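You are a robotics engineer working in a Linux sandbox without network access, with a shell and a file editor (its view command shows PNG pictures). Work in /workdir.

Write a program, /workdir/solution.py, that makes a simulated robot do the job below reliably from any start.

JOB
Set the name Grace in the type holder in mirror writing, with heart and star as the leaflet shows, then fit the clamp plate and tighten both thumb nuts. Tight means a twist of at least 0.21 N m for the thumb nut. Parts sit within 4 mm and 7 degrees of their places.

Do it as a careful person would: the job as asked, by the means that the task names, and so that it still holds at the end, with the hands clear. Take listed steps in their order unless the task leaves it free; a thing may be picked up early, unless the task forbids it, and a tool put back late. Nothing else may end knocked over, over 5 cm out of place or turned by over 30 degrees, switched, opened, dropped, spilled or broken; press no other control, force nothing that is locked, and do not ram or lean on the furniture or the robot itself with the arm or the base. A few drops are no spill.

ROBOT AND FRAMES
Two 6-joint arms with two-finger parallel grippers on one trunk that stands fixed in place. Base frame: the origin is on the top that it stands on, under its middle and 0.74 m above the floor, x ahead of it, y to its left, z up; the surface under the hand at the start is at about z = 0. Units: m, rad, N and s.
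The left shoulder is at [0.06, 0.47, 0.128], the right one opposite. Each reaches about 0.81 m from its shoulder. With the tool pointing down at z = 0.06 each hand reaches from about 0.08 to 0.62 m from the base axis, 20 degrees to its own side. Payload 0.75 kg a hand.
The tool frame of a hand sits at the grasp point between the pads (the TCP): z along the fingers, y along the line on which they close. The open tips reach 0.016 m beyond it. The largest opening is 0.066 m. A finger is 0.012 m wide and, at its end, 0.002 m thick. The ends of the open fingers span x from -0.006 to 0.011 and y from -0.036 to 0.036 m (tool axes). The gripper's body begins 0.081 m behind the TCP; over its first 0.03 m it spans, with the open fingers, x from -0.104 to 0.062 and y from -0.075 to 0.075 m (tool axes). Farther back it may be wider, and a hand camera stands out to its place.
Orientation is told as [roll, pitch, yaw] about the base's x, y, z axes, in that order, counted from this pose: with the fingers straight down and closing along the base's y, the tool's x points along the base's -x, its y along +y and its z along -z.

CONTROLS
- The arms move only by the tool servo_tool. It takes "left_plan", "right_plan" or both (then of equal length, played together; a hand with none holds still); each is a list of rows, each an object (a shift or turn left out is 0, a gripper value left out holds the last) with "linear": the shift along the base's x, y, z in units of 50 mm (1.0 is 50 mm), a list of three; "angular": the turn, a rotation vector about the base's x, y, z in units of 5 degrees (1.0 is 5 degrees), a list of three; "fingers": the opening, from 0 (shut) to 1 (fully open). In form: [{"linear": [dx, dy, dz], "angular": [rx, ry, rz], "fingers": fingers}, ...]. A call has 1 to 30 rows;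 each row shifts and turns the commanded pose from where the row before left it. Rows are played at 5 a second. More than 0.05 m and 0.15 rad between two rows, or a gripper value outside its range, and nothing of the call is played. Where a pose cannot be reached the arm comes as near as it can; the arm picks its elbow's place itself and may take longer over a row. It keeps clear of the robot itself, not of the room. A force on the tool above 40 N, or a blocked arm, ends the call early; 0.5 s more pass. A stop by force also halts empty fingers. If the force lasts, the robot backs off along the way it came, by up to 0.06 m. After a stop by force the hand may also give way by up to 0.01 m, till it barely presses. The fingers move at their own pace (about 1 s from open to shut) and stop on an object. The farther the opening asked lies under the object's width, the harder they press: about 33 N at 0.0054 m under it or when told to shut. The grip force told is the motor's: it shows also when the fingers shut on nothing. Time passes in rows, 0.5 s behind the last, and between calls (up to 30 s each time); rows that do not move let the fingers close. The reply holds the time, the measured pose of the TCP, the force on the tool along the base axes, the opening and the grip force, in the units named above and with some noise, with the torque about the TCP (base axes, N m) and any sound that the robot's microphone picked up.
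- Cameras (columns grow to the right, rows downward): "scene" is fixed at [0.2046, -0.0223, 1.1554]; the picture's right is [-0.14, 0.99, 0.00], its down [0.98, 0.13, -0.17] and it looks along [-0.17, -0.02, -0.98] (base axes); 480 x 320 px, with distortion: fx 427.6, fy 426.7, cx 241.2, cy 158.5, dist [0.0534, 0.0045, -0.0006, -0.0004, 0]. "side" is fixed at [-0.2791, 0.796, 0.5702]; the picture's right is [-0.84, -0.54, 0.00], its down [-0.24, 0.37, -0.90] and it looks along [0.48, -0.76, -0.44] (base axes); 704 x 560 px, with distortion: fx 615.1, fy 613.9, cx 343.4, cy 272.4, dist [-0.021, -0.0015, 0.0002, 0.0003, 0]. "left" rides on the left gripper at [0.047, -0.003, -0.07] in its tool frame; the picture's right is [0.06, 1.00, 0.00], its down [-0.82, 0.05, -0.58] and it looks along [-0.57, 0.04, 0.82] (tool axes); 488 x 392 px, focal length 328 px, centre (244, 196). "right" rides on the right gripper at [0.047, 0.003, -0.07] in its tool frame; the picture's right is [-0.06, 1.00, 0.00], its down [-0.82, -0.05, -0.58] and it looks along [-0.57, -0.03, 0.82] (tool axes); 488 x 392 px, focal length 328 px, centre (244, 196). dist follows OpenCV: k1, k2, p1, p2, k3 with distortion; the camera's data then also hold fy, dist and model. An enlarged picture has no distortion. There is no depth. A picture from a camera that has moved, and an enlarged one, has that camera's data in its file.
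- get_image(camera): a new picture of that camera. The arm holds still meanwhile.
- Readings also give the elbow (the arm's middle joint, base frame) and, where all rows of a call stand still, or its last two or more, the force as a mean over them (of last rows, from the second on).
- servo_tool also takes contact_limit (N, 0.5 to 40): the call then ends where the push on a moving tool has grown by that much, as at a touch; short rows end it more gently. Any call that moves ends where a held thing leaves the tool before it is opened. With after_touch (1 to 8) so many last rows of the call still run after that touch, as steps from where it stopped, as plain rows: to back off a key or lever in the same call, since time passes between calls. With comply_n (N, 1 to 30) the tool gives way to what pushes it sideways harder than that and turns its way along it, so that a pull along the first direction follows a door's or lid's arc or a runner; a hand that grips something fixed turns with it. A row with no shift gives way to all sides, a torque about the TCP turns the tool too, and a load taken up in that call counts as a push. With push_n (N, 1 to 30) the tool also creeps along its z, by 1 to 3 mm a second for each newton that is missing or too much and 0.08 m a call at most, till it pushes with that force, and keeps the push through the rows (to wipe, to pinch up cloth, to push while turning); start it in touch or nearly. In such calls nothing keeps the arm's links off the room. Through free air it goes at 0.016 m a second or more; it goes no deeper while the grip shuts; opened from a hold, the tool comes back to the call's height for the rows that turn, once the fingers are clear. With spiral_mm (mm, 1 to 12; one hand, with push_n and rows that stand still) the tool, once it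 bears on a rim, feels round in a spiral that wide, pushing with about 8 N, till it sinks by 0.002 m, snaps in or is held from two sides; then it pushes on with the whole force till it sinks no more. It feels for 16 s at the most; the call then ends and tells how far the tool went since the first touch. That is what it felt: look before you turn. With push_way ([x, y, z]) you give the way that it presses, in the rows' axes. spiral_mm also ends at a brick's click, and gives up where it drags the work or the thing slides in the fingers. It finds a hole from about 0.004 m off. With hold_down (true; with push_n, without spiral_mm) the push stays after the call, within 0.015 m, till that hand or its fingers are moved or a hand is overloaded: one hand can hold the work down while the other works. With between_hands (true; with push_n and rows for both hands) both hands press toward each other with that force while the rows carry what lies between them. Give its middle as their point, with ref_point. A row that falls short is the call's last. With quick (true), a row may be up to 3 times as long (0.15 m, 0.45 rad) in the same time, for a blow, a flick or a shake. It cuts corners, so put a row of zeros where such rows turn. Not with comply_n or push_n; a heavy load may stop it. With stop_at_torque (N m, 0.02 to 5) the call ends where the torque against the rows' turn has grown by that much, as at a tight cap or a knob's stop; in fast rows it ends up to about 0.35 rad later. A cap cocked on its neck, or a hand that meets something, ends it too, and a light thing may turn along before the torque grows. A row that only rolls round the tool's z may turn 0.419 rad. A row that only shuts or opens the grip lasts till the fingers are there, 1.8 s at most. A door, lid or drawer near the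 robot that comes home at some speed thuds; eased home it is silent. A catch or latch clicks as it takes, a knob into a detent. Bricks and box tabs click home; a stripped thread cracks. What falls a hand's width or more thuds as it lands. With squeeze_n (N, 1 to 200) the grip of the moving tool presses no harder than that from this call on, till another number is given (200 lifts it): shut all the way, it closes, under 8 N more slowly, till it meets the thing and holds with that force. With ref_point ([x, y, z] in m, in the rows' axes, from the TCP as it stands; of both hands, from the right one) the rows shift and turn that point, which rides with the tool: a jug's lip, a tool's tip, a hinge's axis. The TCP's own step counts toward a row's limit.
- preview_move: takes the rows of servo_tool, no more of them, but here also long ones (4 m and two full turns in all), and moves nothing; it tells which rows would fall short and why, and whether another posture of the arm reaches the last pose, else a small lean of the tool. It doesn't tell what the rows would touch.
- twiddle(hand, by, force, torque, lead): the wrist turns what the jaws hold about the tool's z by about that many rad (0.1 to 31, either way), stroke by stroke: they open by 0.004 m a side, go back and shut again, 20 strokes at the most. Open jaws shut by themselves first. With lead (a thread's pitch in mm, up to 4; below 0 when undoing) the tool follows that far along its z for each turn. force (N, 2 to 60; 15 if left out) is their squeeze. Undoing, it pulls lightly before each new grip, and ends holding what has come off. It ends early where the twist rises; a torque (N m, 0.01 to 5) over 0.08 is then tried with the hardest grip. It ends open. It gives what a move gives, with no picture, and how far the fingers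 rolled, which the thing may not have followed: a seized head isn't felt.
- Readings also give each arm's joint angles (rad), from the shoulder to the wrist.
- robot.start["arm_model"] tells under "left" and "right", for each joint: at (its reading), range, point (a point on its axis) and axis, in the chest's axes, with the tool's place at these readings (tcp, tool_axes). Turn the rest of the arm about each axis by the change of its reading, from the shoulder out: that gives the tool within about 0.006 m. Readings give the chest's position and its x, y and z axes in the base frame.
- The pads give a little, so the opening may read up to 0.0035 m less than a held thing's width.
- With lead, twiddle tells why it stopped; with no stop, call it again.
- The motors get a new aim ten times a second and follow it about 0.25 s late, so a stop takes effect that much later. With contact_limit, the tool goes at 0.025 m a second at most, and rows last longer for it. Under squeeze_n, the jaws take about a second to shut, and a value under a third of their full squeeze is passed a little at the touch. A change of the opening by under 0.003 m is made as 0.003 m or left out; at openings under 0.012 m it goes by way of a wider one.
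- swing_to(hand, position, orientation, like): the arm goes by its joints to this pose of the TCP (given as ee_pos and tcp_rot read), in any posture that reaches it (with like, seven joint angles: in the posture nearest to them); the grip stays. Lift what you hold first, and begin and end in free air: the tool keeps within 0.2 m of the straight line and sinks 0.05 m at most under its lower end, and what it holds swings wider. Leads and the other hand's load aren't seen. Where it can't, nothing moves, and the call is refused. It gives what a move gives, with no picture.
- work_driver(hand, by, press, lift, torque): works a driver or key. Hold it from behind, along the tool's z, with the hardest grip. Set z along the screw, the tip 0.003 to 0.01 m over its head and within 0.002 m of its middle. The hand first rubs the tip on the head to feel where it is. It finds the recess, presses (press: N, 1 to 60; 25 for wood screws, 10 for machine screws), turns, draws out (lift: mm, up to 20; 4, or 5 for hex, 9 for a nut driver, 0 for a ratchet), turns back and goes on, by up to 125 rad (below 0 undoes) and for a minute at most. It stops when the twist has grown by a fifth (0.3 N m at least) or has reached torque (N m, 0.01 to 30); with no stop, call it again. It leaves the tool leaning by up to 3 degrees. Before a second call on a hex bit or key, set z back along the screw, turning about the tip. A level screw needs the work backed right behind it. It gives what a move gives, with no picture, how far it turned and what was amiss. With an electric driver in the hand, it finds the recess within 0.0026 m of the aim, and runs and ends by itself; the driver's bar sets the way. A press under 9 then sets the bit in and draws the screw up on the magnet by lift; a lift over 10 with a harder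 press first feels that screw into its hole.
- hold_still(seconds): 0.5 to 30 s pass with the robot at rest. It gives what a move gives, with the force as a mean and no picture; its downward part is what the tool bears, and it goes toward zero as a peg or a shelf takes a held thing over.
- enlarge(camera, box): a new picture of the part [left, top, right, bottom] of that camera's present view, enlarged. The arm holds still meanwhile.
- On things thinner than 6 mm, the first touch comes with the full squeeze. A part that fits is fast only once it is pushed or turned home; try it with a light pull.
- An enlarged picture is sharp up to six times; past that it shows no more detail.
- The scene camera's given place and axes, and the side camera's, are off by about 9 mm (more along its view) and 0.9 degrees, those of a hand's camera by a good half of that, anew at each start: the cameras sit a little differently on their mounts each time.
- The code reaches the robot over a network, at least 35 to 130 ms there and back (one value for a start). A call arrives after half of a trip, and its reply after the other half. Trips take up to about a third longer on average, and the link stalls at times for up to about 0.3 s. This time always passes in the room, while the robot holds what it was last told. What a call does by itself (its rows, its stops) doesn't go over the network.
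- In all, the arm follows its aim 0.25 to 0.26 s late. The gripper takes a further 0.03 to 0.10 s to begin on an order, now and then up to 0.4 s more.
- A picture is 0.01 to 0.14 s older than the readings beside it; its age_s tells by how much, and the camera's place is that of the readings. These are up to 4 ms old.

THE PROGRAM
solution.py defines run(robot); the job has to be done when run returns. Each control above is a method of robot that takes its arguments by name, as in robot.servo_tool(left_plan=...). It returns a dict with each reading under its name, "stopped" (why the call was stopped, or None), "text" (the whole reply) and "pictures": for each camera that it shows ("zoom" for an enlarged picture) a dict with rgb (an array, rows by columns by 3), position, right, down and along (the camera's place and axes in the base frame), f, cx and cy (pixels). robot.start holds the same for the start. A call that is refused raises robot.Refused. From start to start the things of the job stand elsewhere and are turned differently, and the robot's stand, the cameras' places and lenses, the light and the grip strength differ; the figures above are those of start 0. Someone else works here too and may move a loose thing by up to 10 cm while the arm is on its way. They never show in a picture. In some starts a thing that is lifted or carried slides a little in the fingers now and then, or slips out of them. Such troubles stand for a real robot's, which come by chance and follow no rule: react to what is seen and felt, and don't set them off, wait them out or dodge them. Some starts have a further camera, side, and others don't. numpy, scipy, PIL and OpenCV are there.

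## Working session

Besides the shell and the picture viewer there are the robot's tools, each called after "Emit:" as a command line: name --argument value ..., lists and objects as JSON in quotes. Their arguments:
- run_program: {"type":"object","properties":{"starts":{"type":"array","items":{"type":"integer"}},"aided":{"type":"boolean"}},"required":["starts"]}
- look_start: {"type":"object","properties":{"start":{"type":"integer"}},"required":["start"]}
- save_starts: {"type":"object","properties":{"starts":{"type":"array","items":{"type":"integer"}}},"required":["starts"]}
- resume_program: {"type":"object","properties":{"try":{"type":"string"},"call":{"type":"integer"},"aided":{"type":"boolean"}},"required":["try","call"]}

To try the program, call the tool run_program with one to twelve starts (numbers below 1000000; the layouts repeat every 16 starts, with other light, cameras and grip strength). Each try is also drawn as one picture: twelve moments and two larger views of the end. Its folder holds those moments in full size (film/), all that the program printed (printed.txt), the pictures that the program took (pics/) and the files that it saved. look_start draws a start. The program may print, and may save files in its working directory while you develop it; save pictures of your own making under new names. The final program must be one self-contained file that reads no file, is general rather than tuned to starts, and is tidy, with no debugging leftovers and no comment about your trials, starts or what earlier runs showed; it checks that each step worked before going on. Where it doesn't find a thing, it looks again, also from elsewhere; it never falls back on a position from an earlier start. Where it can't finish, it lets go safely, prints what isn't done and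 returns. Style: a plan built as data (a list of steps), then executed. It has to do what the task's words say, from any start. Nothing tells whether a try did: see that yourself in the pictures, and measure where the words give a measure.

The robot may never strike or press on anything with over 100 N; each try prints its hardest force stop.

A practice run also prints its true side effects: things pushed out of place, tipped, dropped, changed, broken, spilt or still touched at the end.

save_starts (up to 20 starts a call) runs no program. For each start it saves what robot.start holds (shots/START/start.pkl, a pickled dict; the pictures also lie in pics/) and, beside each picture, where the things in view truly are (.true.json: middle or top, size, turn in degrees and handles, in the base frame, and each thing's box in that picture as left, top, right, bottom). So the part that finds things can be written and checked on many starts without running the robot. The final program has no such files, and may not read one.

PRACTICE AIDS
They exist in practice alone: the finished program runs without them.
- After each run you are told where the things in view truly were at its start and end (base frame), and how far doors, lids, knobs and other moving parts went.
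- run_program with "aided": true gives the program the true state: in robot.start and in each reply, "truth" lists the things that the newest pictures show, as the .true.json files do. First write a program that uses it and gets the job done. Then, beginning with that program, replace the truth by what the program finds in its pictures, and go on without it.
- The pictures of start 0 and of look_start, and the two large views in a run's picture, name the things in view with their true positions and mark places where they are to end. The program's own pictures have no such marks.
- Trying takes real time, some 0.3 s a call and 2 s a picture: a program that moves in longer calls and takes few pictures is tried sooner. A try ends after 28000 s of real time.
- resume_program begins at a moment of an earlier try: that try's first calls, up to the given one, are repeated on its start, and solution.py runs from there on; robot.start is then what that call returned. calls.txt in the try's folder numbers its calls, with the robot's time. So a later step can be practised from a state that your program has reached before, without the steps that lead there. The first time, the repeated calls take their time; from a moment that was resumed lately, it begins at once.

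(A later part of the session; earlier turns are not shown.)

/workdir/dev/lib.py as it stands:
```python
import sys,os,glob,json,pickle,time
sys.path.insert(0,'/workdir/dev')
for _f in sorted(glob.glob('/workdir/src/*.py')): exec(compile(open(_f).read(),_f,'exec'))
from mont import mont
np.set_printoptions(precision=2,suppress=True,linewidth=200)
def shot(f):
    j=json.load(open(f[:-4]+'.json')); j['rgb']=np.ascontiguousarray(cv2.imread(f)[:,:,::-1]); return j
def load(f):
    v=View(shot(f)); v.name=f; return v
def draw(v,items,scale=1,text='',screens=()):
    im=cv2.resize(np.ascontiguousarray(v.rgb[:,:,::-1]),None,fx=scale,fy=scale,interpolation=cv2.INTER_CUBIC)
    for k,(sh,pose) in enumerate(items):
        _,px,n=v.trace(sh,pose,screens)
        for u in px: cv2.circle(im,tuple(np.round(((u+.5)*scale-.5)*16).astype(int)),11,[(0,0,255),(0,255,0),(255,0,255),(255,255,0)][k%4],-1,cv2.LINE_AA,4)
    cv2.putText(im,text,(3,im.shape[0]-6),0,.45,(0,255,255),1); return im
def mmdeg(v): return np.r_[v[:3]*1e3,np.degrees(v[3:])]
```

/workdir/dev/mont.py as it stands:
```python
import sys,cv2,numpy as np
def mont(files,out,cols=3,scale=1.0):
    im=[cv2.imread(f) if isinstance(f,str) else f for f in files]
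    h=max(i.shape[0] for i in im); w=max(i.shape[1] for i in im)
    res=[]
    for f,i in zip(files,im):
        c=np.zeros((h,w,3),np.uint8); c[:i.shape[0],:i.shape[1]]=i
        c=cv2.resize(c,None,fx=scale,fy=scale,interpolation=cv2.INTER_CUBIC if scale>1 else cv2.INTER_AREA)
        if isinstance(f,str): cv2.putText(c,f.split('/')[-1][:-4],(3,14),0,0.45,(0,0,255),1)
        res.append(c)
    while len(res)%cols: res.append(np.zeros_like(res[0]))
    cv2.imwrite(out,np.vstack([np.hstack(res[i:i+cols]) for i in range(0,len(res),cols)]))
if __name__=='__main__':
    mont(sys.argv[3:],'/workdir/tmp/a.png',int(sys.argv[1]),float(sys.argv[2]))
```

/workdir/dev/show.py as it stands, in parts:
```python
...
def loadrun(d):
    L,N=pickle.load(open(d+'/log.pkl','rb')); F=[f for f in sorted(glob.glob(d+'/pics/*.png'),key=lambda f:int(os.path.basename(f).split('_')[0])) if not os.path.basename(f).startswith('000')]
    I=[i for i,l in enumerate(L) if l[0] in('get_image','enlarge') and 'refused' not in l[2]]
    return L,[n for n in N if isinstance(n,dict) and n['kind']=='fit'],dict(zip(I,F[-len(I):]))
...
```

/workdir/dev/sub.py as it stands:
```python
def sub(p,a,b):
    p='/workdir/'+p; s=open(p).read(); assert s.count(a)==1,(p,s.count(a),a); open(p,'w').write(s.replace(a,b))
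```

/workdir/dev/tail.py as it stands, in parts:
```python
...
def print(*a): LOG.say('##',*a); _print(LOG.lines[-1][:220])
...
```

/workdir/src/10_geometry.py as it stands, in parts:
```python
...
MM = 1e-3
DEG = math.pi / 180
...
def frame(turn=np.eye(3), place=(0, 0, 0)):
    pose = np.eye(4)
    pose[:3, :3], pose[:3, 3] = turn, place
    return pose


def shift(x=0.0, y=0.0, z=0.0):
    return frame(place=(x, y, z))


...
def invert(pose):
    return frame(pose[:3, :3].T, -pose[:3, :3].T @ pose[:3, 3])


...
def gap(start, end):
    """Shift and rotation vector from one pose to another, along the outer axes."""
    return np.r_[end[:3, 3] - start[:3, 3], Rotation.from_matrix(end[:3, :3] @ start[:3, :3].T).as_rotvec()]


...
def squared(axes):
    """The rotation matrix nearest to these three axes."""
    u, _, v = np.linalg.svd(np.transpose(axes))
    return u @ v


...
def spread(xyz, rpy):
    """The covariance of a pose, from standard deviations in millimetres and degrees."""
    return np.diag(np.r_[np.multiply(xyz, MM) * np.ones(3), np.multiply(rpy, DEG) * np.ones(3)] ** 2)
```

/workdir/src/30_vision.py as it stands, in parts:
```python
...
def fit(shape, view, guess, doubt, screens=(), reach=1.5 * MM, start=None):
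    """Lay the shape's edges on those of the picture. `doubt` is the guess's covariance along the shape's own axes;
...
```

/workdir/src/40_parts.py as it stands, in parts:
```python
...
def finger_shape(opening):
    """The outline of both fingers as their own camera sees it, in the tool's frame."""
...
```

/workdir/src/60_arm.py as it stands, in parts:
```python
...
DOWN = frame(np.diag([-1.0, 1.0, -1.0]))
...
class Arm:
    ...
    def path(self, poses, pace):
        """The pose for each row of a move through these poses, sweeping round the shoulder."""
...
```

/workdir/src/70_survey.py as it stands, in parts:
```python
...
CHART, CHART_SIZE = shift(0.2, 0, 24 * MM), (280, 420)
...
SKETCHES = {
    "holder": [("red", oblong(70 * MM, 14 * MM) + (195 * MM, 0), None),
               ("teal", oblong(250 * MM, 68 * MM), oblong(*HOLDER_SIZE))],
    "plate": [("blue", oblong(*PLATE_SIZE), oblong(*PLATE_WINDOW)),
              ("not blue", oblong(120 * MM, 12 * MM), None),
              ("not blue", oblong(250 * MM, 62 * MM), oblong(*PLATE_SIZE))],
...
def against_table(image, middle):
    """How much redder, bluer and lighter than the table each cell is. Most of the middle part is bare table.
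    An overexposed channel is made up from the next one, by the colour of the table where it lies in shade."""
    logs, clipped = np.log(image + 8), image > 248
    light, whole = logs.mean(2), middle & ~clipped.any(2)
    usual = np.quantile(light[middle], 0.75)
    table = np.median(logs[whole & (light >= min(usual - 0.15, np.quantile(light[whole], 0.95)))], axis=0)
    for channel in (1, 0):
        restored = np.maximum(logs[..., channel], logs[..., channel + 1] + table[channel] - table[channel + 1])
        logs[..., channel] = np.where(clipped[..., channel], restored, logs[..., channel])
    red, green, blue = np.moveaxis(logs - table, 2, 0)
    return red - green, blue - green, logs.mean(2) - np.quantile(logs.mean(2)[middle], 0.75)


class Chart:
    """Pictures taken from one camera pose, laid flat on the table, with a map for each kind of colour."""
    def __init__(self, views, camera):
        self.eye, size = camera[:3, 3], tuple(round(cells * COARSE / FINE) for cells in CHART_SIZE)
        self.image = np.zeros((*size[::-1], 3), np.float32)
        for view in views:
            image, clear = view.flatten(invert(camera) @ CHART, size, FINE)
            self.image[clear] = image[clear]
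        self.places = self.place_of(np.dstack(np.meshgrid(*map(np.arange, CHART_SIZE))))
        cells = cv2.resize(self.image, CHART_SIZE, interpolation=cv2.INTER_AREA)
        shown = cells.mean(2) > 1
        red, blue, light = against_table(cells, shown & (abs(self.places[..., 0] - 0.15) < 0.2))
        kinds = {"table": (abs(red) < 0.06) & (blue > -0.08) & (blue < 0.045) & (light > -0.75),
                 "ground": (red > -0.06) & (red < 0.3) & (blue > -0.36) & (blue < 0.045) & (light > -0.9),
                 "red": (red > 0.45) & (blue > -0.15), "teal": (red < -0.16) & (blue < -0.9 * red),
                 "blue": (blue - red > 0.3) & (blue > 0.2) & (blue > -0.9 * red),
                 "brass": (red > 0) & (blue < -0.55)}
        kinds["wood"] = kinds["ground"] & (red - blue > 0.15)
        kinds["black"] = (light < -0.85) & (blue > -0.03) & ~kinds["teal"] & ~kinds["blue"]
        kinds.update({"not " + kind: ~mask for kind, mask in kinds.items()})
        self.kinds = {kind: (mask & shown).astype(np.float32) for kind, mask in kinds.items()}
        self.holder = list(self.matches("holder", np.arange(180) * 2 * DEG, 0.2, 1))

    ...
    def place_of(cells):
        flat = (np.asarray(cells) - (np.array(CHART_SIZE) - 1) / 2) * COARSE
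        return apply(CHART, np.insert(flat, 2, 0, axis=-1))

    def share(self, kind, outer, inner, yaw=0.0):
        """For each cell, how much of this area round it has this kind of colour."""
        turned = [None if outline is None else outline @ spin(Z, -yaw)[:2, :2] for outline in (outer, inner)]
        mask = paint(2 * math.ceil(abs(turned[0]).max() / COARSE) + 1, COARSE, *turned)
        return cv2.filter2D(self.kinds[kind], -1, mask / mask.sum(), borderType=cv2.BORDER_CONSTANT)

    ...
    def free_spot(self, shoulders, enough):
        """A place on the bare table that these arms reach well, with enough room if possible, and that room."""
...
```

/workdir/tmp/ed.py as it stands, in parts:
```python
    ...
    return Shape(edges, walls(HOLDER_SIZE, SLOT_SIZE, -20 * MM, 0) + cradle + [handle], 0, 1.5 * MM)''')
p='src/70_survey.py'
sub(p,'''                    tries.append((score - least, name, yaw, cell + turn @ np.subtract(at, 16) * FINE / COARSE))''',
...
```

View /workdir/tmp/a.png

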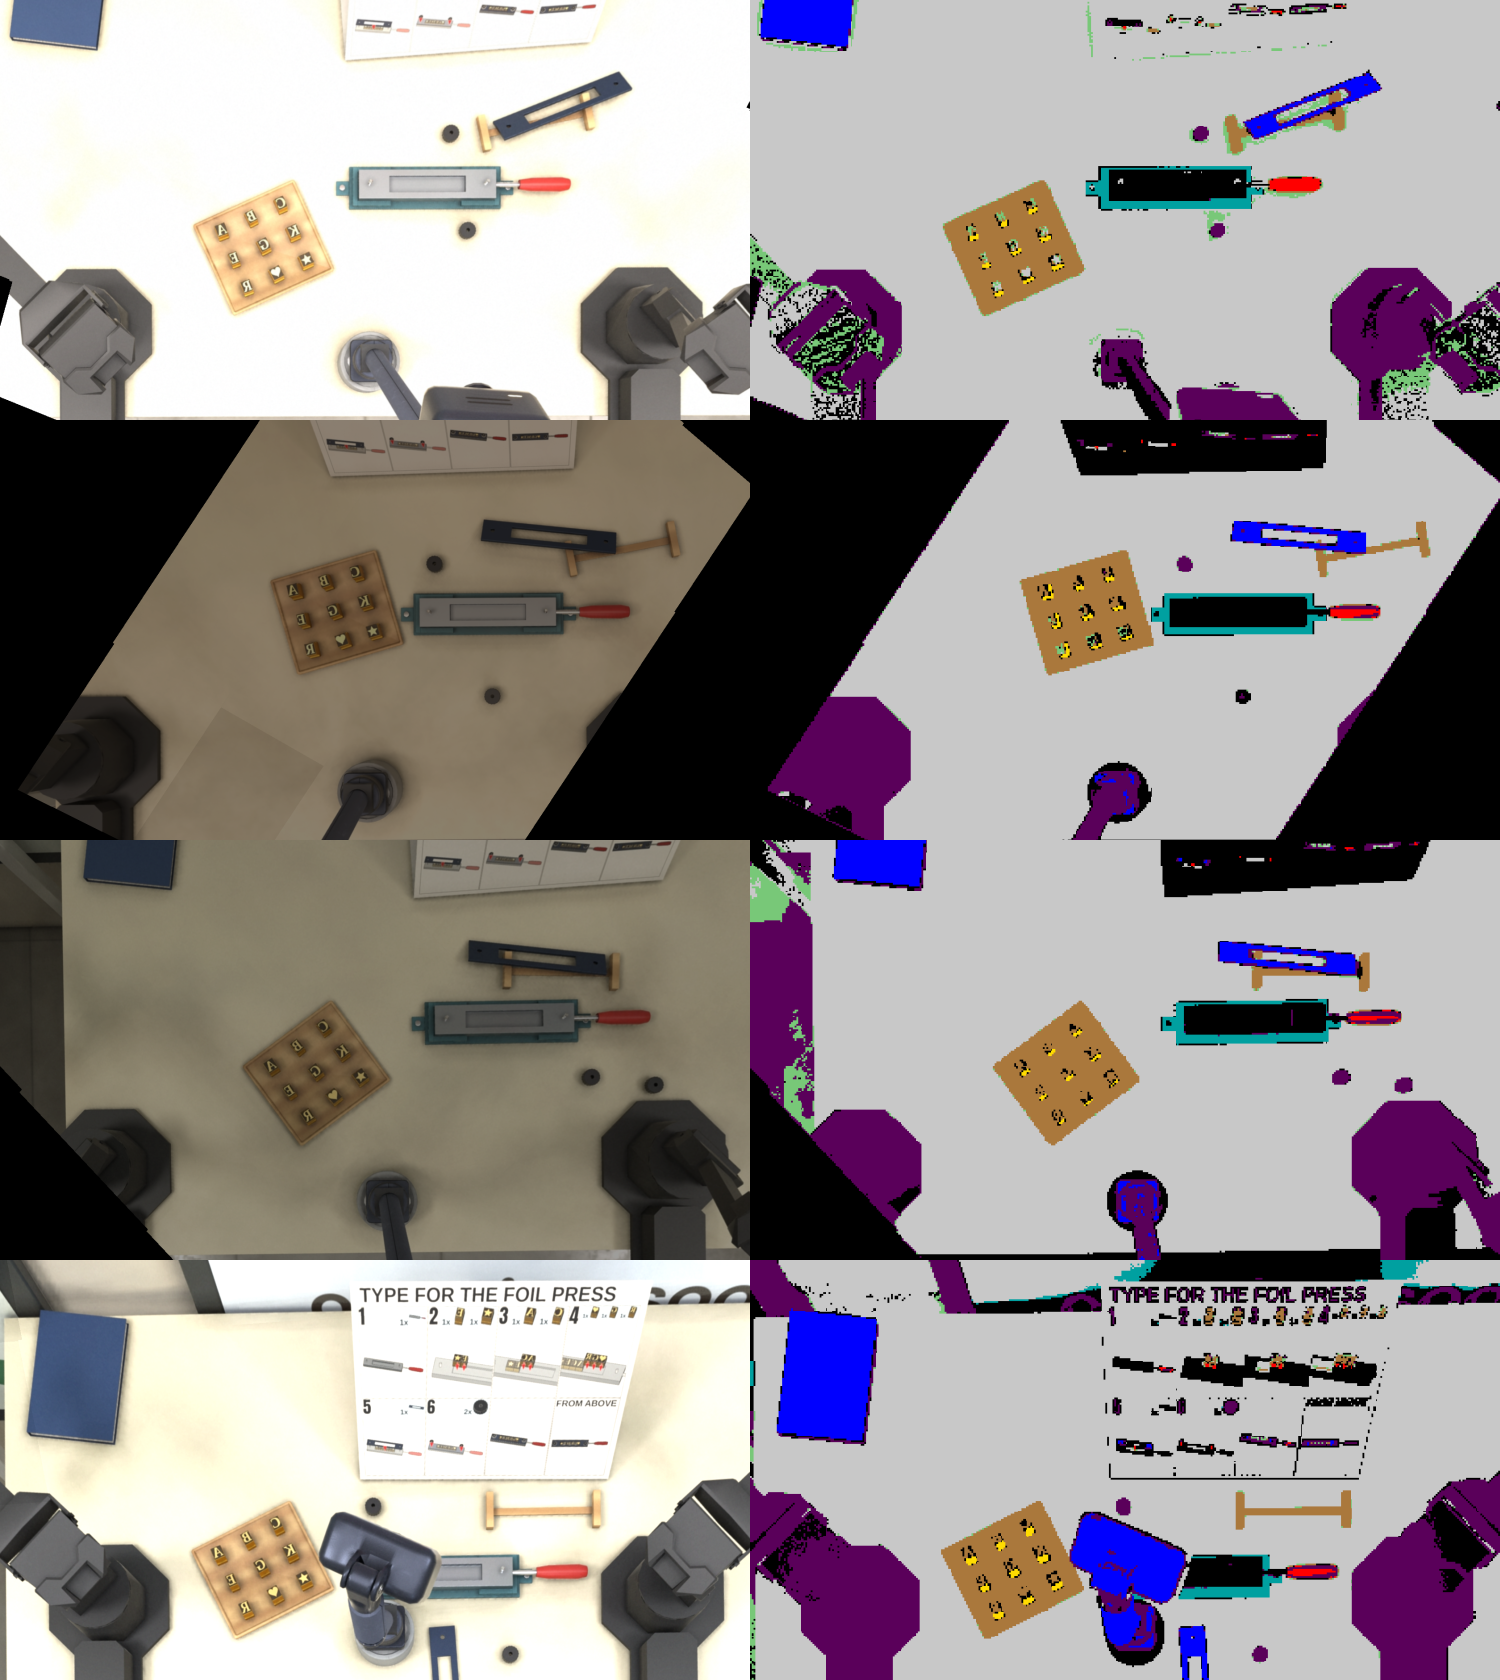

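```bash
cd /workdir && python3 - <<'E'
import sys; sys.path.insert(0,'dev')
from sub import sub
sub('src/70_survey.py','''                 "ground": (red > -0.06) & (red < 0.3) & (blue > -0.36) & (blue < 0.045) & (light > -0.9),
''','''                 "wood": (red - blue > 0.15) & (red > 0) & (red < 0.3) & (blue > -0.36) & (blue < 0) & (light > -0.9),
''')
sub('src/70_survey.py','''        kinds["wood"] = kinds["ground"] & (red - blue > 0.15)
        kinds["black"] = (light < -0.85) & (blue > -0.03) & ~kinds["teal"] & ~kinds["blue"]
''','''        kinds["black"] = (light < -0.77) & (blue > -0.03) & ~kinds["teal"] & ~kinds["blue"]
        kinds["ground"] = kinds["table"] | kinds["wood"]
''')
sub('src/70_survey.py','''    usual = np.quantile(light[middle], 0.75)
''','''    usual = np.quantile(light[middle], 0.75)
    if clipped[middle, 2].mean() < 0.3:
        clipped &= ~clipped[..., 2:]
''')
E
cat > dev/s11.py <<'E'
# detection scores on cached mosaics with synthetic gain: python3 dev/s11.py GAINS part parts
from lib import *
cv2.setNumThreads(1)
class V:
    def __init__(s,im): s.im=im
    def flatten(s,*a): return s.im,s.im.any(2)
def cached(f,gain=1,top=None):
    z=np.load(f); im=z['image'].astype(np.float32)
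    if top:
        c=cv2.resize(im,CHART_SIZE,interpolation=cv2.INTER_AREA)[100:320,100:180].reshape(-1,3); gain=top/np.quantile(c.max(1),.75)
    return Chart([V(np.clip(im*gain,0,255))],z['camera'])
def sc(ch,k,n,yaws=[0.0]):
    b=np.max([np.prod([ch.share(*a,y) for a in SKETCHES[k]],0) for y in yaws],0); o=[]
    for _ in range(n): _,v,_,c=cv2.minMaxLoc(b); o.append((v,*(ch.place_of(c)[:2]*100))); cv2.circle(b,c,8 if len(yaws)==1 else 45,0,-1)
    return np.array(o)
def firsts():
    F={}
    for f in sorted(glob.glob('tmp/mos/*scene*')): F.setdefault(f.split('_scene')[0],f)
    return list(F.values())
if __name__=='__main__':
    tops=[float(a) for a in sys.argv[1].split(',')]
    for f in firsts()[int(sys.argv[2])::int(sys.argv[3])]:
        row=f[12:20]
        for t in tops:
            ch=cached(f,top=t); h=sc(ch,'holder',1,[y for _,y in ch.holder] or [0]); p=sc(ch,'plate',2,np.arange(45)*4*DEG); n=sc(ch,'nut',3)
            s,q=ch.free_spot([np.array([.06,k,0]) for k in(.47,-.47)],.055)
            row+=' | H%.2f P%.2f %.2f N%.2f %.2f %.2f s%.0f,%.0f %.0f'%(h[0,0],*p[:,0],*n[:,0],*s[:2,3]*100,q*1e3)
        print(row,flush=True)
E
(timeout 560 python3 dev/s11.py 0,300,135 0 2 > tmp/o1 & timeout 560 python3 dev/s11.py 0,300,135 1 2 > tmp/o2; wait); sort tmp/o1 tmp/o2
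```

```text
start100 | H0.78 P0.82 0.32 N1.00 0.98 0.36 s16,-0 57 | H0.78 P0.82 0.31 N1.00 0.98 0.35 s16,-0 57 | H0.78 P0.82 0.31 N1.00 0.98 0.38 s16,-0 57
start102 | H0.83 P0.71 0.27 N1.00 1.00 0.42 s16,-1 55 | H0.83 P0.71 0.27 N1.00 1.00 0.41 s16,-1 55 | H0.83 P0.70 0.27 N1.00 1.00 0.43 s16,-1 55
start103 | H0.82 P0.80 0.30 N0.92 0.92 0.48 s15,-2 55 | H0.82 P0.80 0.29 N0.90 0.90 0.48 s13,5 35 | H0.81 P0.79 0.29 N0.90 0.90 0.50 s15,-2 55
start104 | H0.76 P0.81 0.28 N1.00 1.00 0.42 s16,0 55 | H0.77 P0.81 0.28 N1.00 1.00 0.45 s16,0 56 | H0.76 P0.81 0.29 N1.00 1.00 0.42 s16,0 55
start107 | H0.82 P0.57 0.22 N0.98 0.87 0.51 s16,0 70 | H0.77 P0.41 0.20 N0.36 0.26 0.26 s17,-2 55 | H0.81 P0.56 0.22 N0.98 0.85 0.51 s16,0 70
start109 | H0.77 P0.84 0.28 N1.00 1.00 0.50 s15,-3 56 | H0.79 P0.85 0.28 N1.00 1.00 0.52 s15,-3 56 | H0.76 P0.84 0.27 N1.00 0.98 0.55 s15,-3 56
start110 | H0.80 P0.76 0.30 N0.95 0.95 0.50 s13,-5 32 | H0.80 P0.77 0.27 N0.95 0.92 0.49 s13,-5 32 | H0.80 P0.76 0.27 N0.95 0.93 0.52 s13,-5 32
start112 | H0.38 P0.58 0.32 N0.95 0.92 0.55 s20,-3 28 | H0.38 P0.58 0.32 N0.92 0.78 0.43 s25,-1 18 | H0.38 P0.58 0.31 N0.95 0.92 0.49 s20,-3 28
start113 | H0.82 P0.83 0.28 N0.98 0.93 0.49 s15,-2 57 | H0.82 P0.84 0.28 N0.98 0.93 0.53 s15,-2 57 | H0.82 P0.83 0.28 N0.98 0.93 0.51 s15,-2 57
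start114 | H0.75 P0.62 0.29 N1.00 1.00 0.40 s16,-2 58 | H0.76 P0.62 0.29 N1.00 1.00 0.40 s16,-2 58 | H0.75 P0.62 0.28 N1.00 1.00 0.41 s16,-2 58
start115 | H0.78 P0.80 0.30 N1.00 0.87 0.40 s16,1 55 | H0.82 P0.80 0.28 N1.00 0.87 0.76 s16,1 55 | H0.75 P0.79 0.34 N1.00 0.87 0.40 s16,1 55
start116 | H0.85 P0.76 0.27 N0.95 0.93 0.44 s15,1 53 | H0.86 P0.76 0.27 N0.95 0.93 0.42 s15,-1 51 | H0.84 P0.76 0.29 N0.95 0.93 0.43 s15,1 53
start117 | H0.81 P0.86 0.28 N0.98 0.93 0.41 s23,-3 50 | H0.81 P0.86 0.27 N0.98 0.93 0.41 s23,-3 49 | H0.81 P0.86 0.27 N0.98 0.95 0.40 s23,-3 50
start118 | H0.88 P0.79 0.28 N0.97 0.97 0.48 s15,-2 57 | H0.82 P0.78 0.26 N0.93 0.92 0.57 s15,-2 56 | H0.86 P0.79 0.28 N0.97 0.97 0.48 s15,-2 57
start119 | H0.75 P0.89 0.32 N1.00 0.93 0.48 s16,0 57 | H0.75 P0.89 0.30 N0.98 0.93 0.44 s16,0 57 | H0.76 P0.88 0.30 N0.98 0.93 0.44 s16,0 57
start120 | H0.46 P0.53 0.36 N0.98 0.97 0.27 s16,1 62 | H0.48 P0.53 0.35 N0.96 0.93 0.31 s14,-0 15 | H0.45 P0.53 0.35 N0.98 0.97 0.26 s16,1 62
start121 | H0.72 P0.54 0.32 N1.00 0.95 0.50 s15,-4 59 | H0.73 P0.55 0.27 N1.00 0.95 0.49 s15,-4 59 | H0.71 P0.54 0.27 N1.00 0.95 0.53 s15,-4 59
start122 | H0.79 P0.72 0.28 N1.00 0.93 0.56 s15,-3 55 | H0.80 P0.73 0.27 N1.00 0.93 0.51 s13,-4 36 | H0.79 P0.72 0.30 N1.00 0.93 0.54 s15,-3 55
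start123 | H0.68 P0.47 0.30 N1.00 0.95 0.47 s16,-0 78 | H0.68 P0.47 0.27 N1.00 0.95 0.47 s16,-0 78 | H0.66 P0.46 0.31 N1.00 0.95 0.46 s16,-0 78
start124 | H0.84 P0.77 0.28 N1.00 0.89 0.47 s15,-1 47 | H0.85 P0.75 0.27 N0.97 0.87 0.69 s15,-1 47 | H0.84 P0.76 0.28 N1.00 0.89 0.37 s15,-1 47
start125 | H0.80 P0.81 0.27 N0.93 0.92 0.43 s15,-3 52 | H0.81 P0.80 0.27 N0.92 0.92 0.41 s15,-3 52 | H0.80 P0.81 0.27 N0.93 0.92 0.40 s15,-3 52
start126 | H0.79 P0.84 0.28 N0.97 0.92 0.45 s12,-4 28 | H0.78 P0.85 0.28 N0.98 0.92 0.50 s12,-4 28 | H0.78 P0.84 0.28 N0.97 0.90 0.44 s12,-4 28
start127 | H0.80 P0.79 0.28 N1.00 0.93 0.41 s15,-5 57 | H0.79 P0.79 0.28 N1.00 0.93 0.39 s14,-5 47 | H0.80 P0.78 0.28 N1.00 0.93 0.41 s15,-5 57
start128 | H0.94 P0.72 0.28 N0.92 0.90 0.56 s17,-4 44 | H0.90 P0.64 0.27 N0.54 0.45 0.29 s18,-4 26 | H0.93 P0.71 0.28 N0.90 0.90 0.54 s17,-4 45
start129 | H0.80 P0.81 0.28 N0.97 0.95 0.50 s15,-4 55 | H0.80 P0.83 0.31 N0.98 0.95 0.57 s15,-4 55 | H0.80 P0.80 0.27 N0.95 0.92 0.50 s15,-4 55
start130 | H0.74 P0.56 0.27 N0.95 0.66 0.41 s16,-1 74 | H0.65 P0.28 0.26 N0.72 0.70 0.46 s16,-1 74 | H0.61 P0.27 0.26 N0.55 0.44 0.40 s16,-1 71
start131 | H0.70 P0.80 0.31 N0.98 0.75 0.37 s16,0 55 | H0.70 P0.80 0.33 N0.98 0.72 0.37 s16,0 55 | H0.70 P0.80 0.28 N0.98 0.76 0.31 s16,0 55
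start132 | H0.81 P0.76 0.27 N0.98 0.92 0.51 s16,0 52 | H0.85 P0.76 0.27 N0.97 0.90 0.67 s16,0 51 | H0.81 P0.76 0.27 N0.97 0.90 0.51 s16,0 52
start133 | H0.76 P0.82 0.28 N1.00 0.97 0.40 s23,-2 42 | H0.77 P0.80 0.28 N0.95 0.92 0.70 s23,-2 41 | H0.76 P0.82 0.28 N0.98 0.97 0.40 s23,-2 42
start134 | H0.83 P0.65 0.27 N0.98 0.90 0.44 s16,1 57 | H0.83 P0.66 0.28 N0.98 0.90 0.74 s16,1 57 | H0.83 P0.65 0.28 N0.98 0.90 0.44 s16,1 57
start135 | H0.81 P0.88 0.29 N0.98 0.97 0.58 s16,-0 56 | H0.81 P0.89 0.29 N0.97 0.97 0.57 s13,-5 35 | H0.81 P0.88 0.30 N0.97 0.97 0.53 s16,-0 56
start136 | H0.72 P0.85 0.28 N1.00 1.00 0.39 s16,1 57 | H0.71 P0.86 0.28 N1.00 1.00 0.40 s16,1 57 | H0.71 P0.85 0.28 N1.00 1.00 0.36 s16,1 57
start137 | H0.77 P0.56 0.27 N0.95 0.92 0.49 s15,-4 53 | H0.79 P0.56 0.27 N0.97 0.92 0.47 s15,-4 53 | H0.77 P0.56 0.29 N0.95 0.92 0.49 s15,-4 53
start138 | H0.66 P0.80 0.34 N0.98 0.97 0.52 s16,-3 56 | H0.66 P0.80 0.29 N0.98 0.97 0.44 s16,-3 56 | H0.66 P0.80 0.27 N0.98 0.97 0.48 s16,-3 56
start139 | H0.80 P0.63 0.27 N1.00 0.97 0.49 s16,0 77 | H0.80 P0.65 0.27 N1.00 0.97 0.48 s14,-4 45 | H0.80 P0.63 0.27 N1.00 0.98 0.44 s16,0 77
start79_ | H0.81 P0.79 0.28 N1.00 0.93 0.38 s15,-4 50 | H0.85 P0.79 0.27 N1.00 0.93 0.45 s15,-4 50 | H0.78 P0.79 0.28 N1.00 0.93 0.36 s15,-4 50
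start90_ | H0.80 P0.76 0.27 N1.00 0.98 0.54 s15,-4 52 | H0.84 P0.76 0.27 N1.00 0.97 0.54 s15,-4 52 | H0.77 P0.75 0.27 N1.00 0.98 0.58 s15,-4 52
start92_ | H0.77 P0.77 0.30 N1.00 1.00 0.37 s16,-1 49 | H0.77 P0.79 0.33 N1.00 1.00 0.68 s16,-1 49 | H0.76 P0.77 0.30 N1.00 1.00 0.39 s16,-1 49
start97_ | H0.78 P0.83 0.27 N1.00 0.95 0.51 s15,-4 50 | H0.78 P0.84 0.28 N1.00 0.97 0.55 s15,-4 50 | H0.78 P0.82 0.27 N1.00 0.92 0.49 s15,-4 50
```

```bash
cd /workdir && cat dev/tr.sh; grep -v -E " (go|roll|stroke) " runs/044_start133/trace.txt | cut -c1-230 | head -80
```

```text
#!/bin/sh
# brief trace: tr.sh RUN [pattern to drop]
grep -v -E "${2:- go | roll | enter |swing_to}" /workdir/runs/$1*/trace.txt | sed 's/\[.A., .*\] unsure/unsure/' | cut -c1-${W:-170}
0 t0 STEP find the hand cameras' places
12 t26 ## find the hand cameras' places: the hand cameras do not show the fingers
20 t36 STEP measure the holder
43 t36   take_in ['A', 'B', 'C', 'E', 'G', 'K', 'R', 'far nut', 'heart', 'holder', 'near nut', 'plate', 'spot', 'star', 'yard'] unsure set() room 0.042 [array([ 0.23, -0.02]), array([0.46, 0.25])] C0.94 B0.94 G0.94 A0.93 R0.92 K0.
45 t54   hover HO0.87 rowX []
47 t57   hover HO0.83 rowX []
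49 t61   hover HO0.82 rowX []
49 t61 STEP set the type star
50 t67   pick right star False [  0.   0.   0.   0. 180.   0.] 0.066
67 t89   pick left star True [ -0.4   0.1 -28.3   0.    0.1   0.2] 0.0202
74 t101   put_down left [-0.4, -0.1, -0.4]
86 t114   pick right star True [  -1.1   -0.1  -29.2   -0.3    0.6 -179.8] 0.0202
88 t118   hover st0.85 HO0.76 rowX []
94 t123   enter [-47.3   0.    0. ]
108 t135   check star [ 0.5  0.5  1.5  0.  -0.1 -0.2] st0.85
108 t135 STEP set the type E
108 t135   pick right E False [  0.   0.   0.   0. 180.   0.] 0.0322
123 t155   pick left E True [ -0.7   0.  -28.3  -0.1   0.3   0.1] 0.0202
131 t169   put_down left [1.4, -1.9, 0.8]
143 t183   pick right E True [  -1.5   -0.1  -28.2   -0.7    0.7 -179.7] 0.0202
145 t186   hover E0.90 HO0.77 st0.94 rowX [-52.8]
151 t192   enter [-32.1   0.    0. ]
167 t205   check E [ 0.   0.3  0.7 -0.  -0.3 -0.2] E0.81
167 t205 STEP set the type C
167 t205   pick right C False [  0.   0.   0.   0. 180.   0.] 0.0322
178 t222   pick left C True [ -1.7  -0.  -28.7   0.    0.4   0.1] 0.0202
185 t234   put_down left [2.7, -1.0, 0.7]
195 t246   pick right C True [  -0.4   -0.   -29.4   -1.1    0.8 -180. ] 0.0202
197 t250   hover C0.86 HO0.78 st0.98 E0.00 rowX [-52.5 -35.1]
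203 t255   enter [-16.4   0.    0. ]
217 t267   check C [ 0.2  0.2  0.6  0.1 -0.3 -0.1] C0.79
217 t267 STEP set the type A
217 t267   pick right A False [  0.   0.   0.   0. 180.   0.] 0.0322
230 t284   pick left A True [ -1.    0.  -29.   -0.1   0.3  -0.1] 0.0202
232 t287   ! servo_tool stopped in row 12 (left hand): the held thing left the tool; the commanded pose is now the measured one []
232 t287 ## set the type A: the left arm was stopped: stopped in row 12 (left hand): the held thing left the tool; the commanded pose is now the measured one
234 t289   ! swing_to None []
263 t308   take_in ['A', 'B', 'C', 'E', 'G', 'K', 'R', 'far nut', 'heart', 'holder', 'near nut', 'plate', 'spot', 'star', 'yard'] unsure {'A'} room 0.028 [array([ 0.26, -0.01]), array([0.46, 0.25])] B0.94 R0.94 K0.92 G0.91 he0.91 
269 t340   inspect A on its side [229.  11.  -3.  -0.  -0. 169.] {'A': (0.24, 0.23, 0.25), 'side': (0.88, 0.77, 1.0), ' end': (0.5, 0.3, 0.71), 'head': (0.59, 0.61, 0.56)}
278 t363 ## set the type A: the fingers did not close on A on its side
307 t380   take_in ['A', 'B', 'C', 'E', 'G', 'K', 'R', 'far nut', 'heart', 'holder', 'near nut', 'plate', 'spot', 'star', 'yard'] unsure {'A'} room 0.024 [array([0.19, 0.  ]), array([0.46, 0.25])] G0.94 K0.93 R0.91 he0.90 B0.90 st
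313 t411   inspect A on its side [229.   8.  -3.  -1.   0. 171.] {'A': (0.23, 0.24, 0.22), 'side': (0.85, 0.7, 1.0), ' end': (0.61, 0.75, 0.46), 'head': (0.58, 0.58, 0.58)}
323 t434   pick left A on its side True [  0.8   2.9 -23.8   0.5   5.5   7.3] 0.0263
328 t434 ## set the type A: there is no room to put A on its side down
330 t437 ## set the type A: there is no room to put A on its side down
332 t439 ## set the type A: there is no room to put A on its side down
334 t441 ## set the type A: there is no room to put A on its side down
336 t443 ## set the type A: there is no room to put A on its side down
336 t443 STEP clear the hands
336 t443 ## clear the hands: there is no room to put A on its side down
338 t444 ## clear the hands: there is no room to put A on its side down
340 t446 ## clear the hands: there is no room to put A on its side down
342 t448 ## clear the hands: there is no room to put A on its side down
344 t450 ## clear the hands: there is no room to put A on its side down
346 t451 ## clear the hands: there is no room to put A on its side down
348 t453 ## clear the hands: there is no room to put A on its side down
348 t453 ## Not done: set the type A; set the type R; set the type G; measure the gap that is left; set the type heart; measure the row; fit the clamp plate; screw on the far nut; screw on the near nut; tighten the far nut; tighte
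```

```bash
cd /workdir && cat > dev/f4.py <<'E'
# finger calibration shares on stored runs
from lib import *
from show import loadrun
ims=[]
for d in sorted(sum([glob.glob('runs/'+a+'*') for a in sys.argv[1:]],[])):
    L,N,P=loadrun(d); o=[]
    for i in [i for i in sorted(P) if L[i][0]=='get_image' and L[i][1]['camera']!='scene' and i<20]:
        side=L[i][1]['camera']; S=L[0][2]; p=S['pictures'][side]
        told0=frame(squared([p['right'],p['down'],p['along']]),p['position']); rd=frame(Rotation.from_euler('xyz',S[side+'_tcp_rot']).as_matrix(),S[side+'_ee_pos'])@DOWN
        told=invert(invert(rd)@told0); v=load(P[i]); fg=finger_shape(.0659)
        f=max((fit(fg,v,told,spread(6,.35),reach=7*MM,start=shift(x*MM,y*MM)@told) for x in(-6,0,6) for y in(-6,0,6)),key=lambda f:f.count)
        o.append('%s%d %.2f %s'%(side[0],i,f.share,(gap(told,f.pose)[:3]*1e3).round(1)))
        if f.share<.86: ims.append(draw(v,[(fg,f.pose)],1,d[9:]+' %.2f'%f.share))
    print(d[9:],*o)
if ims: mont(ims[:12],'tmp/a.png',3,1)
E
python3 dev/f4.py 042 043 044
```

```text
start112 l3 0.99 [ 0.2 -1.7  8.7] r4 0.99 [ 1.9  2.8 -2.3]
start113 l3 0.95 [ -0.1  -2.9 -11.3] r4 1.00 [ 0.9 -3.4  7.4]
start114 l4 1.00 [-1.4 -3.3  4.5] r5 1.00 [  1.8  -0.6 -12.9]
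start115 l3 0.98 [ 0.4  0.3 -4.5] r4 1.00 [-0.3  1.2 -1.2]
start116 l3 0.99 [-7.6 -1.1  2. ] r4 1.00 [-0.7  5.3 -4.6]
start117 l3 0.94 [-2.7 -4.1 13.4] r4 1.00 [ 0.1 -2.3 -0. ]
start118 l3 0.98 [-2.1  5.4  3.6] r4 1.00 [-1.1 -6.4  1.2]
start119 l3 0.97 [-3.1 -6.   0.8] r4 1.00 [-2.7 -4.3  6.8]
start120 l3 0.96 [ 5.   0.6 -5.9] r4 1.00 [-3.2  2.   6.7]
start121 l3 0.96 [  0.9   0.7 -12.9] r4 0.99 [ 0.4  4.4 -2.1]
start122 l3 0.93 [  2.6   3.7 -10.1] r4 1.00 [ 2.9 -0.8  6.6]
start123 l3 0.98 [-4.1 -1.5 -6.5] r4 1.00 [-4.2  0.1 -2. ]
start124 l3 0.94 [ 4.4  5.  -2.8] r4 1.00 [ 0.5 -2.4 -2.6]
start125 l3 0.96 [-3.7 -0.7  2.1] r4 1.00 [1.2 3.3 1.6]
start126 l3 0.94 [ 5.3 -5.3  0.2] r4 1.00 [-1.7 -1.6 -5.8]
start127 l3 0.97 [-0.5  1.4  2.9] r4 1.00 [-2.5 -1.1  7.8]
start128 l4 1.00 [-2.9  3.3  5.3] r5 1.00 [-2.8 -1.8  4.8]
start129 l3 0.98 [-1.2  6.6 -0.3] r4 1.00 [ 0.2  5.6 -5.5]
start130 l3 0.99 [  6.1  -0.2 -11.8] r4 1.00 [-0.8  2.1 10.5]
start131 l3 0.98 [ 2.9 -3.8 -0. ] r4 0.99 [ 0.9  1.3 -4.1]
start132 l3 0.97 [ 4.3  1.2 -8. ] r4 1.00 [ 4.  -3.4  2. ]
start133 l3 0.59 [  2.8  -0.8 -16.9] r4 1.00 [-4.3  5.8 -1. ] l7 0.46 [ 6.1 -1.5 -9.3] r8 1.00 [-4.3  5.8 -1. ] l11 0.55 [-10.7  -2.9   7.8] r12 0.99 [-4.3  5.8 -1. ] l19 0.99 [  1.2   0.5 -20.7]
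start134 l3 0.98 [-1.8  0.1  2.1] r4 1.00 [-1.4 -1.6  9.2]
start135 l3 0.99 [ 1.2  3.6 -7.5] r4 1.00 [0.7 0.5 4. ]
start136 l3 0.98 [ 2.9 -4.5 -8.8] r4 1.00 [-4.8 -2.5 -8. ]
start137 l3 0.98 [0.9 4.3 6.3] r4 1.00 [-2.  -3.2  3.1]
start138 l3 0.94 [0.6 4.5 5.5] r4 1.00 [-0.4 -1.5  1.3]
start139 l3 0.98 [-1.3  0.9  5.6] r4 1.00 [ 1.7 -2.7 -3.3]
```

```bash
cd /workdir && awk '$1>=263 && $1<=330' runs/044_start133/trace.txt | cut -c1-200; python3 - <<'E'
import pickle
L,N=pickle.load(open('runs/044_start133/log.pkl','rb'))
for i in range(270,326):
    if L[i][0]=='servo_tool': print(i,L[i][2]['left_gripper_width'],L[i][2]['left_ft_force'],L[i][2]['left_ee_pos'])
E
python3 dev/show.py 044_start133 271 277 1 3 | cut -c1-160
```

```text
263 t308   take_in ['A', 'B', 'C', 'E', 'G', 'K', 'R', 'far nut', 'heart', 'holder', 'near nut', 'plate', 'spot', 'star', 'yard'] unsure {'A'} room 0.028 [array([ 0.26, -0.01]), array([0.46, 0.25])] B
269 t340   inspect A on its side [229.  11.  -3.  -0.  -0. 169.] {'A': (0.24, 0.23, 0.25), 'side': (0.88, 0.77, 1.0), ' end': (0.5, 0.3, 0.71), 'head': (0.59, 0.61, 0.56)}
274 t354   go l A on its side [ 1.   0.  40.4] miss [ 0.7 -0.4 -0.9  0.1  0.1 -0.4] F [-1.1, 1.6, -1.0] A 0.86
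276 t356   go l A on its side [ 1.   0.  23.8] miss [ 0.3 -0.4  0.6 -0.  -0.   0.1] F [1.3, 1.8, 0.2] A 0.81
278 t363 ## set the type A: the fingers did not close on A on its side
307 t380   take_in ['A', 'B', 'C', 'E', 'G', 'K', 'R', 'far nut', 'heart', 'holder', 'near nut', 'plate', 'spot', 'star', 'yard'] unsure {'A'} room 0.024 [array([0.19, 0.  ]), array([0.46, 0.25])] G0.
313 t411   inspect A on its side [229.   8.  -3.  -1.   0. 171.] {'A': (0.23, 0.24, 0.22), 'side': (0.85, 0.7, 1.0), ' end': (0.61, 0.75, 0.46), 'head': (0.58, 0.58, 0.58)}
318 t425   go l A on its side [ 1.   0.  40.4] miss [-0.   0.3 -0.9  0.1  0.1 -0.5] F [-0.5, 0.0, -0.2] A 0.82
320 t427   go l A on its side [ 1.   0.  23.8] miss [-0.5  0.1  0.7 -0.1 -0.2 -0.1] F [-1.0, 1.3, 1.7] A 0.80
323 t434   pick left A on its side True [  0.8   2.9 -23.8   0.5   5.5   7.3] 0.0263
328 t434 ## set the type A: there is no room to put A on its side down
330 t437 ## set the type A: there is no room to put A on its side down
271 0.036 [-0.5, 0.0, -0.5] [0.2262, 0.0094, 0.075]
273 0.036 [-1.1, 1.6, -1.0] [0.2238, 0.0081, 0.0322]
275 0.036 [1.3, 1.8, 0.2] [0.2238, 0.0086, 0.0175]
277 0.0292 [-0.6, -0.2, 3.1] [0.2249, 0.009, 0.0176]
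278 0.0362 [-0.7, 2.5, 0.4] [0.2247, 0.0089, 0.0178]
279 0.0402 [-0.1, 0.5, -0.2] [0.2246, 0.0088, 0.0179]
280 0.0402 [0.9, 0.3, 0.3] [0.2248, 0.0091, 0.0471]
281 0.0402 [-0.4, -0.4, 0.8] [0.2249, 0.009, 0.0473]
282 0.0402 [-0.4, -0.1, -0.9] [0.2249, 0.0089, 0.0474]
283 0.0402 [-3.6, 1.2, -2.5] [0.27, 0.4336, 0.1966]
284 0.0402 [1.0, -0.3, -0.7] [0.2076, 0.6268, 0.1973]
308 0.066 [-1.4, 3.6, -2.2] [0.1693, 0.2079, 0.1627]
309 0.066 [0.2, 1.4, 0.3] [0.2371, 0.0287, 0.067]
311 0.066 [0.6, -2.5, 0.1] [0.2002, 0.0131, 0.0685]
313 0.066 [1.2, -3.2, 1.0] [0.2021, 0.3073, 0.1187]
315 0.036 [1.0, -1.6, -0.1] [0.2239, 0.0068, 0.073]
317 0.036 [-0.5, 0.0, -0.2] [0.2243, 0.0056, 0.0322]
319 0.0362 [-1.0, 1.3, 1.7] [0.2241, 0.0059, 0.0174]
321 0.0272 [1.1, -1.3, 2.9] [0.2261, 0.0065, 0.0176]
322 0.0263 [-0.1, -0.9, -3.1] [0.225, 0.0084, 0.0201]
272 A on its side 0.83 139 [ 2.02  0.19 -0.73 -0.06 -0.98 -0.9 ] sig [4.9 5.  1.9 2.1 2.1 2.2] 0.1
274 A on its side 0.86 139 [-0.33 -0.1   0.92 -0.23 -0.    0.34] sig [0.6 0.6 0.7 0.6 1.1 0.5] 0.1
276 A on its side 0.81 128 [-0.07  0.17  0.52 -0.06 -0.02  0.17] sig [0.4 0.3 0.4 0.4 0.7 0.4] 0.0
```

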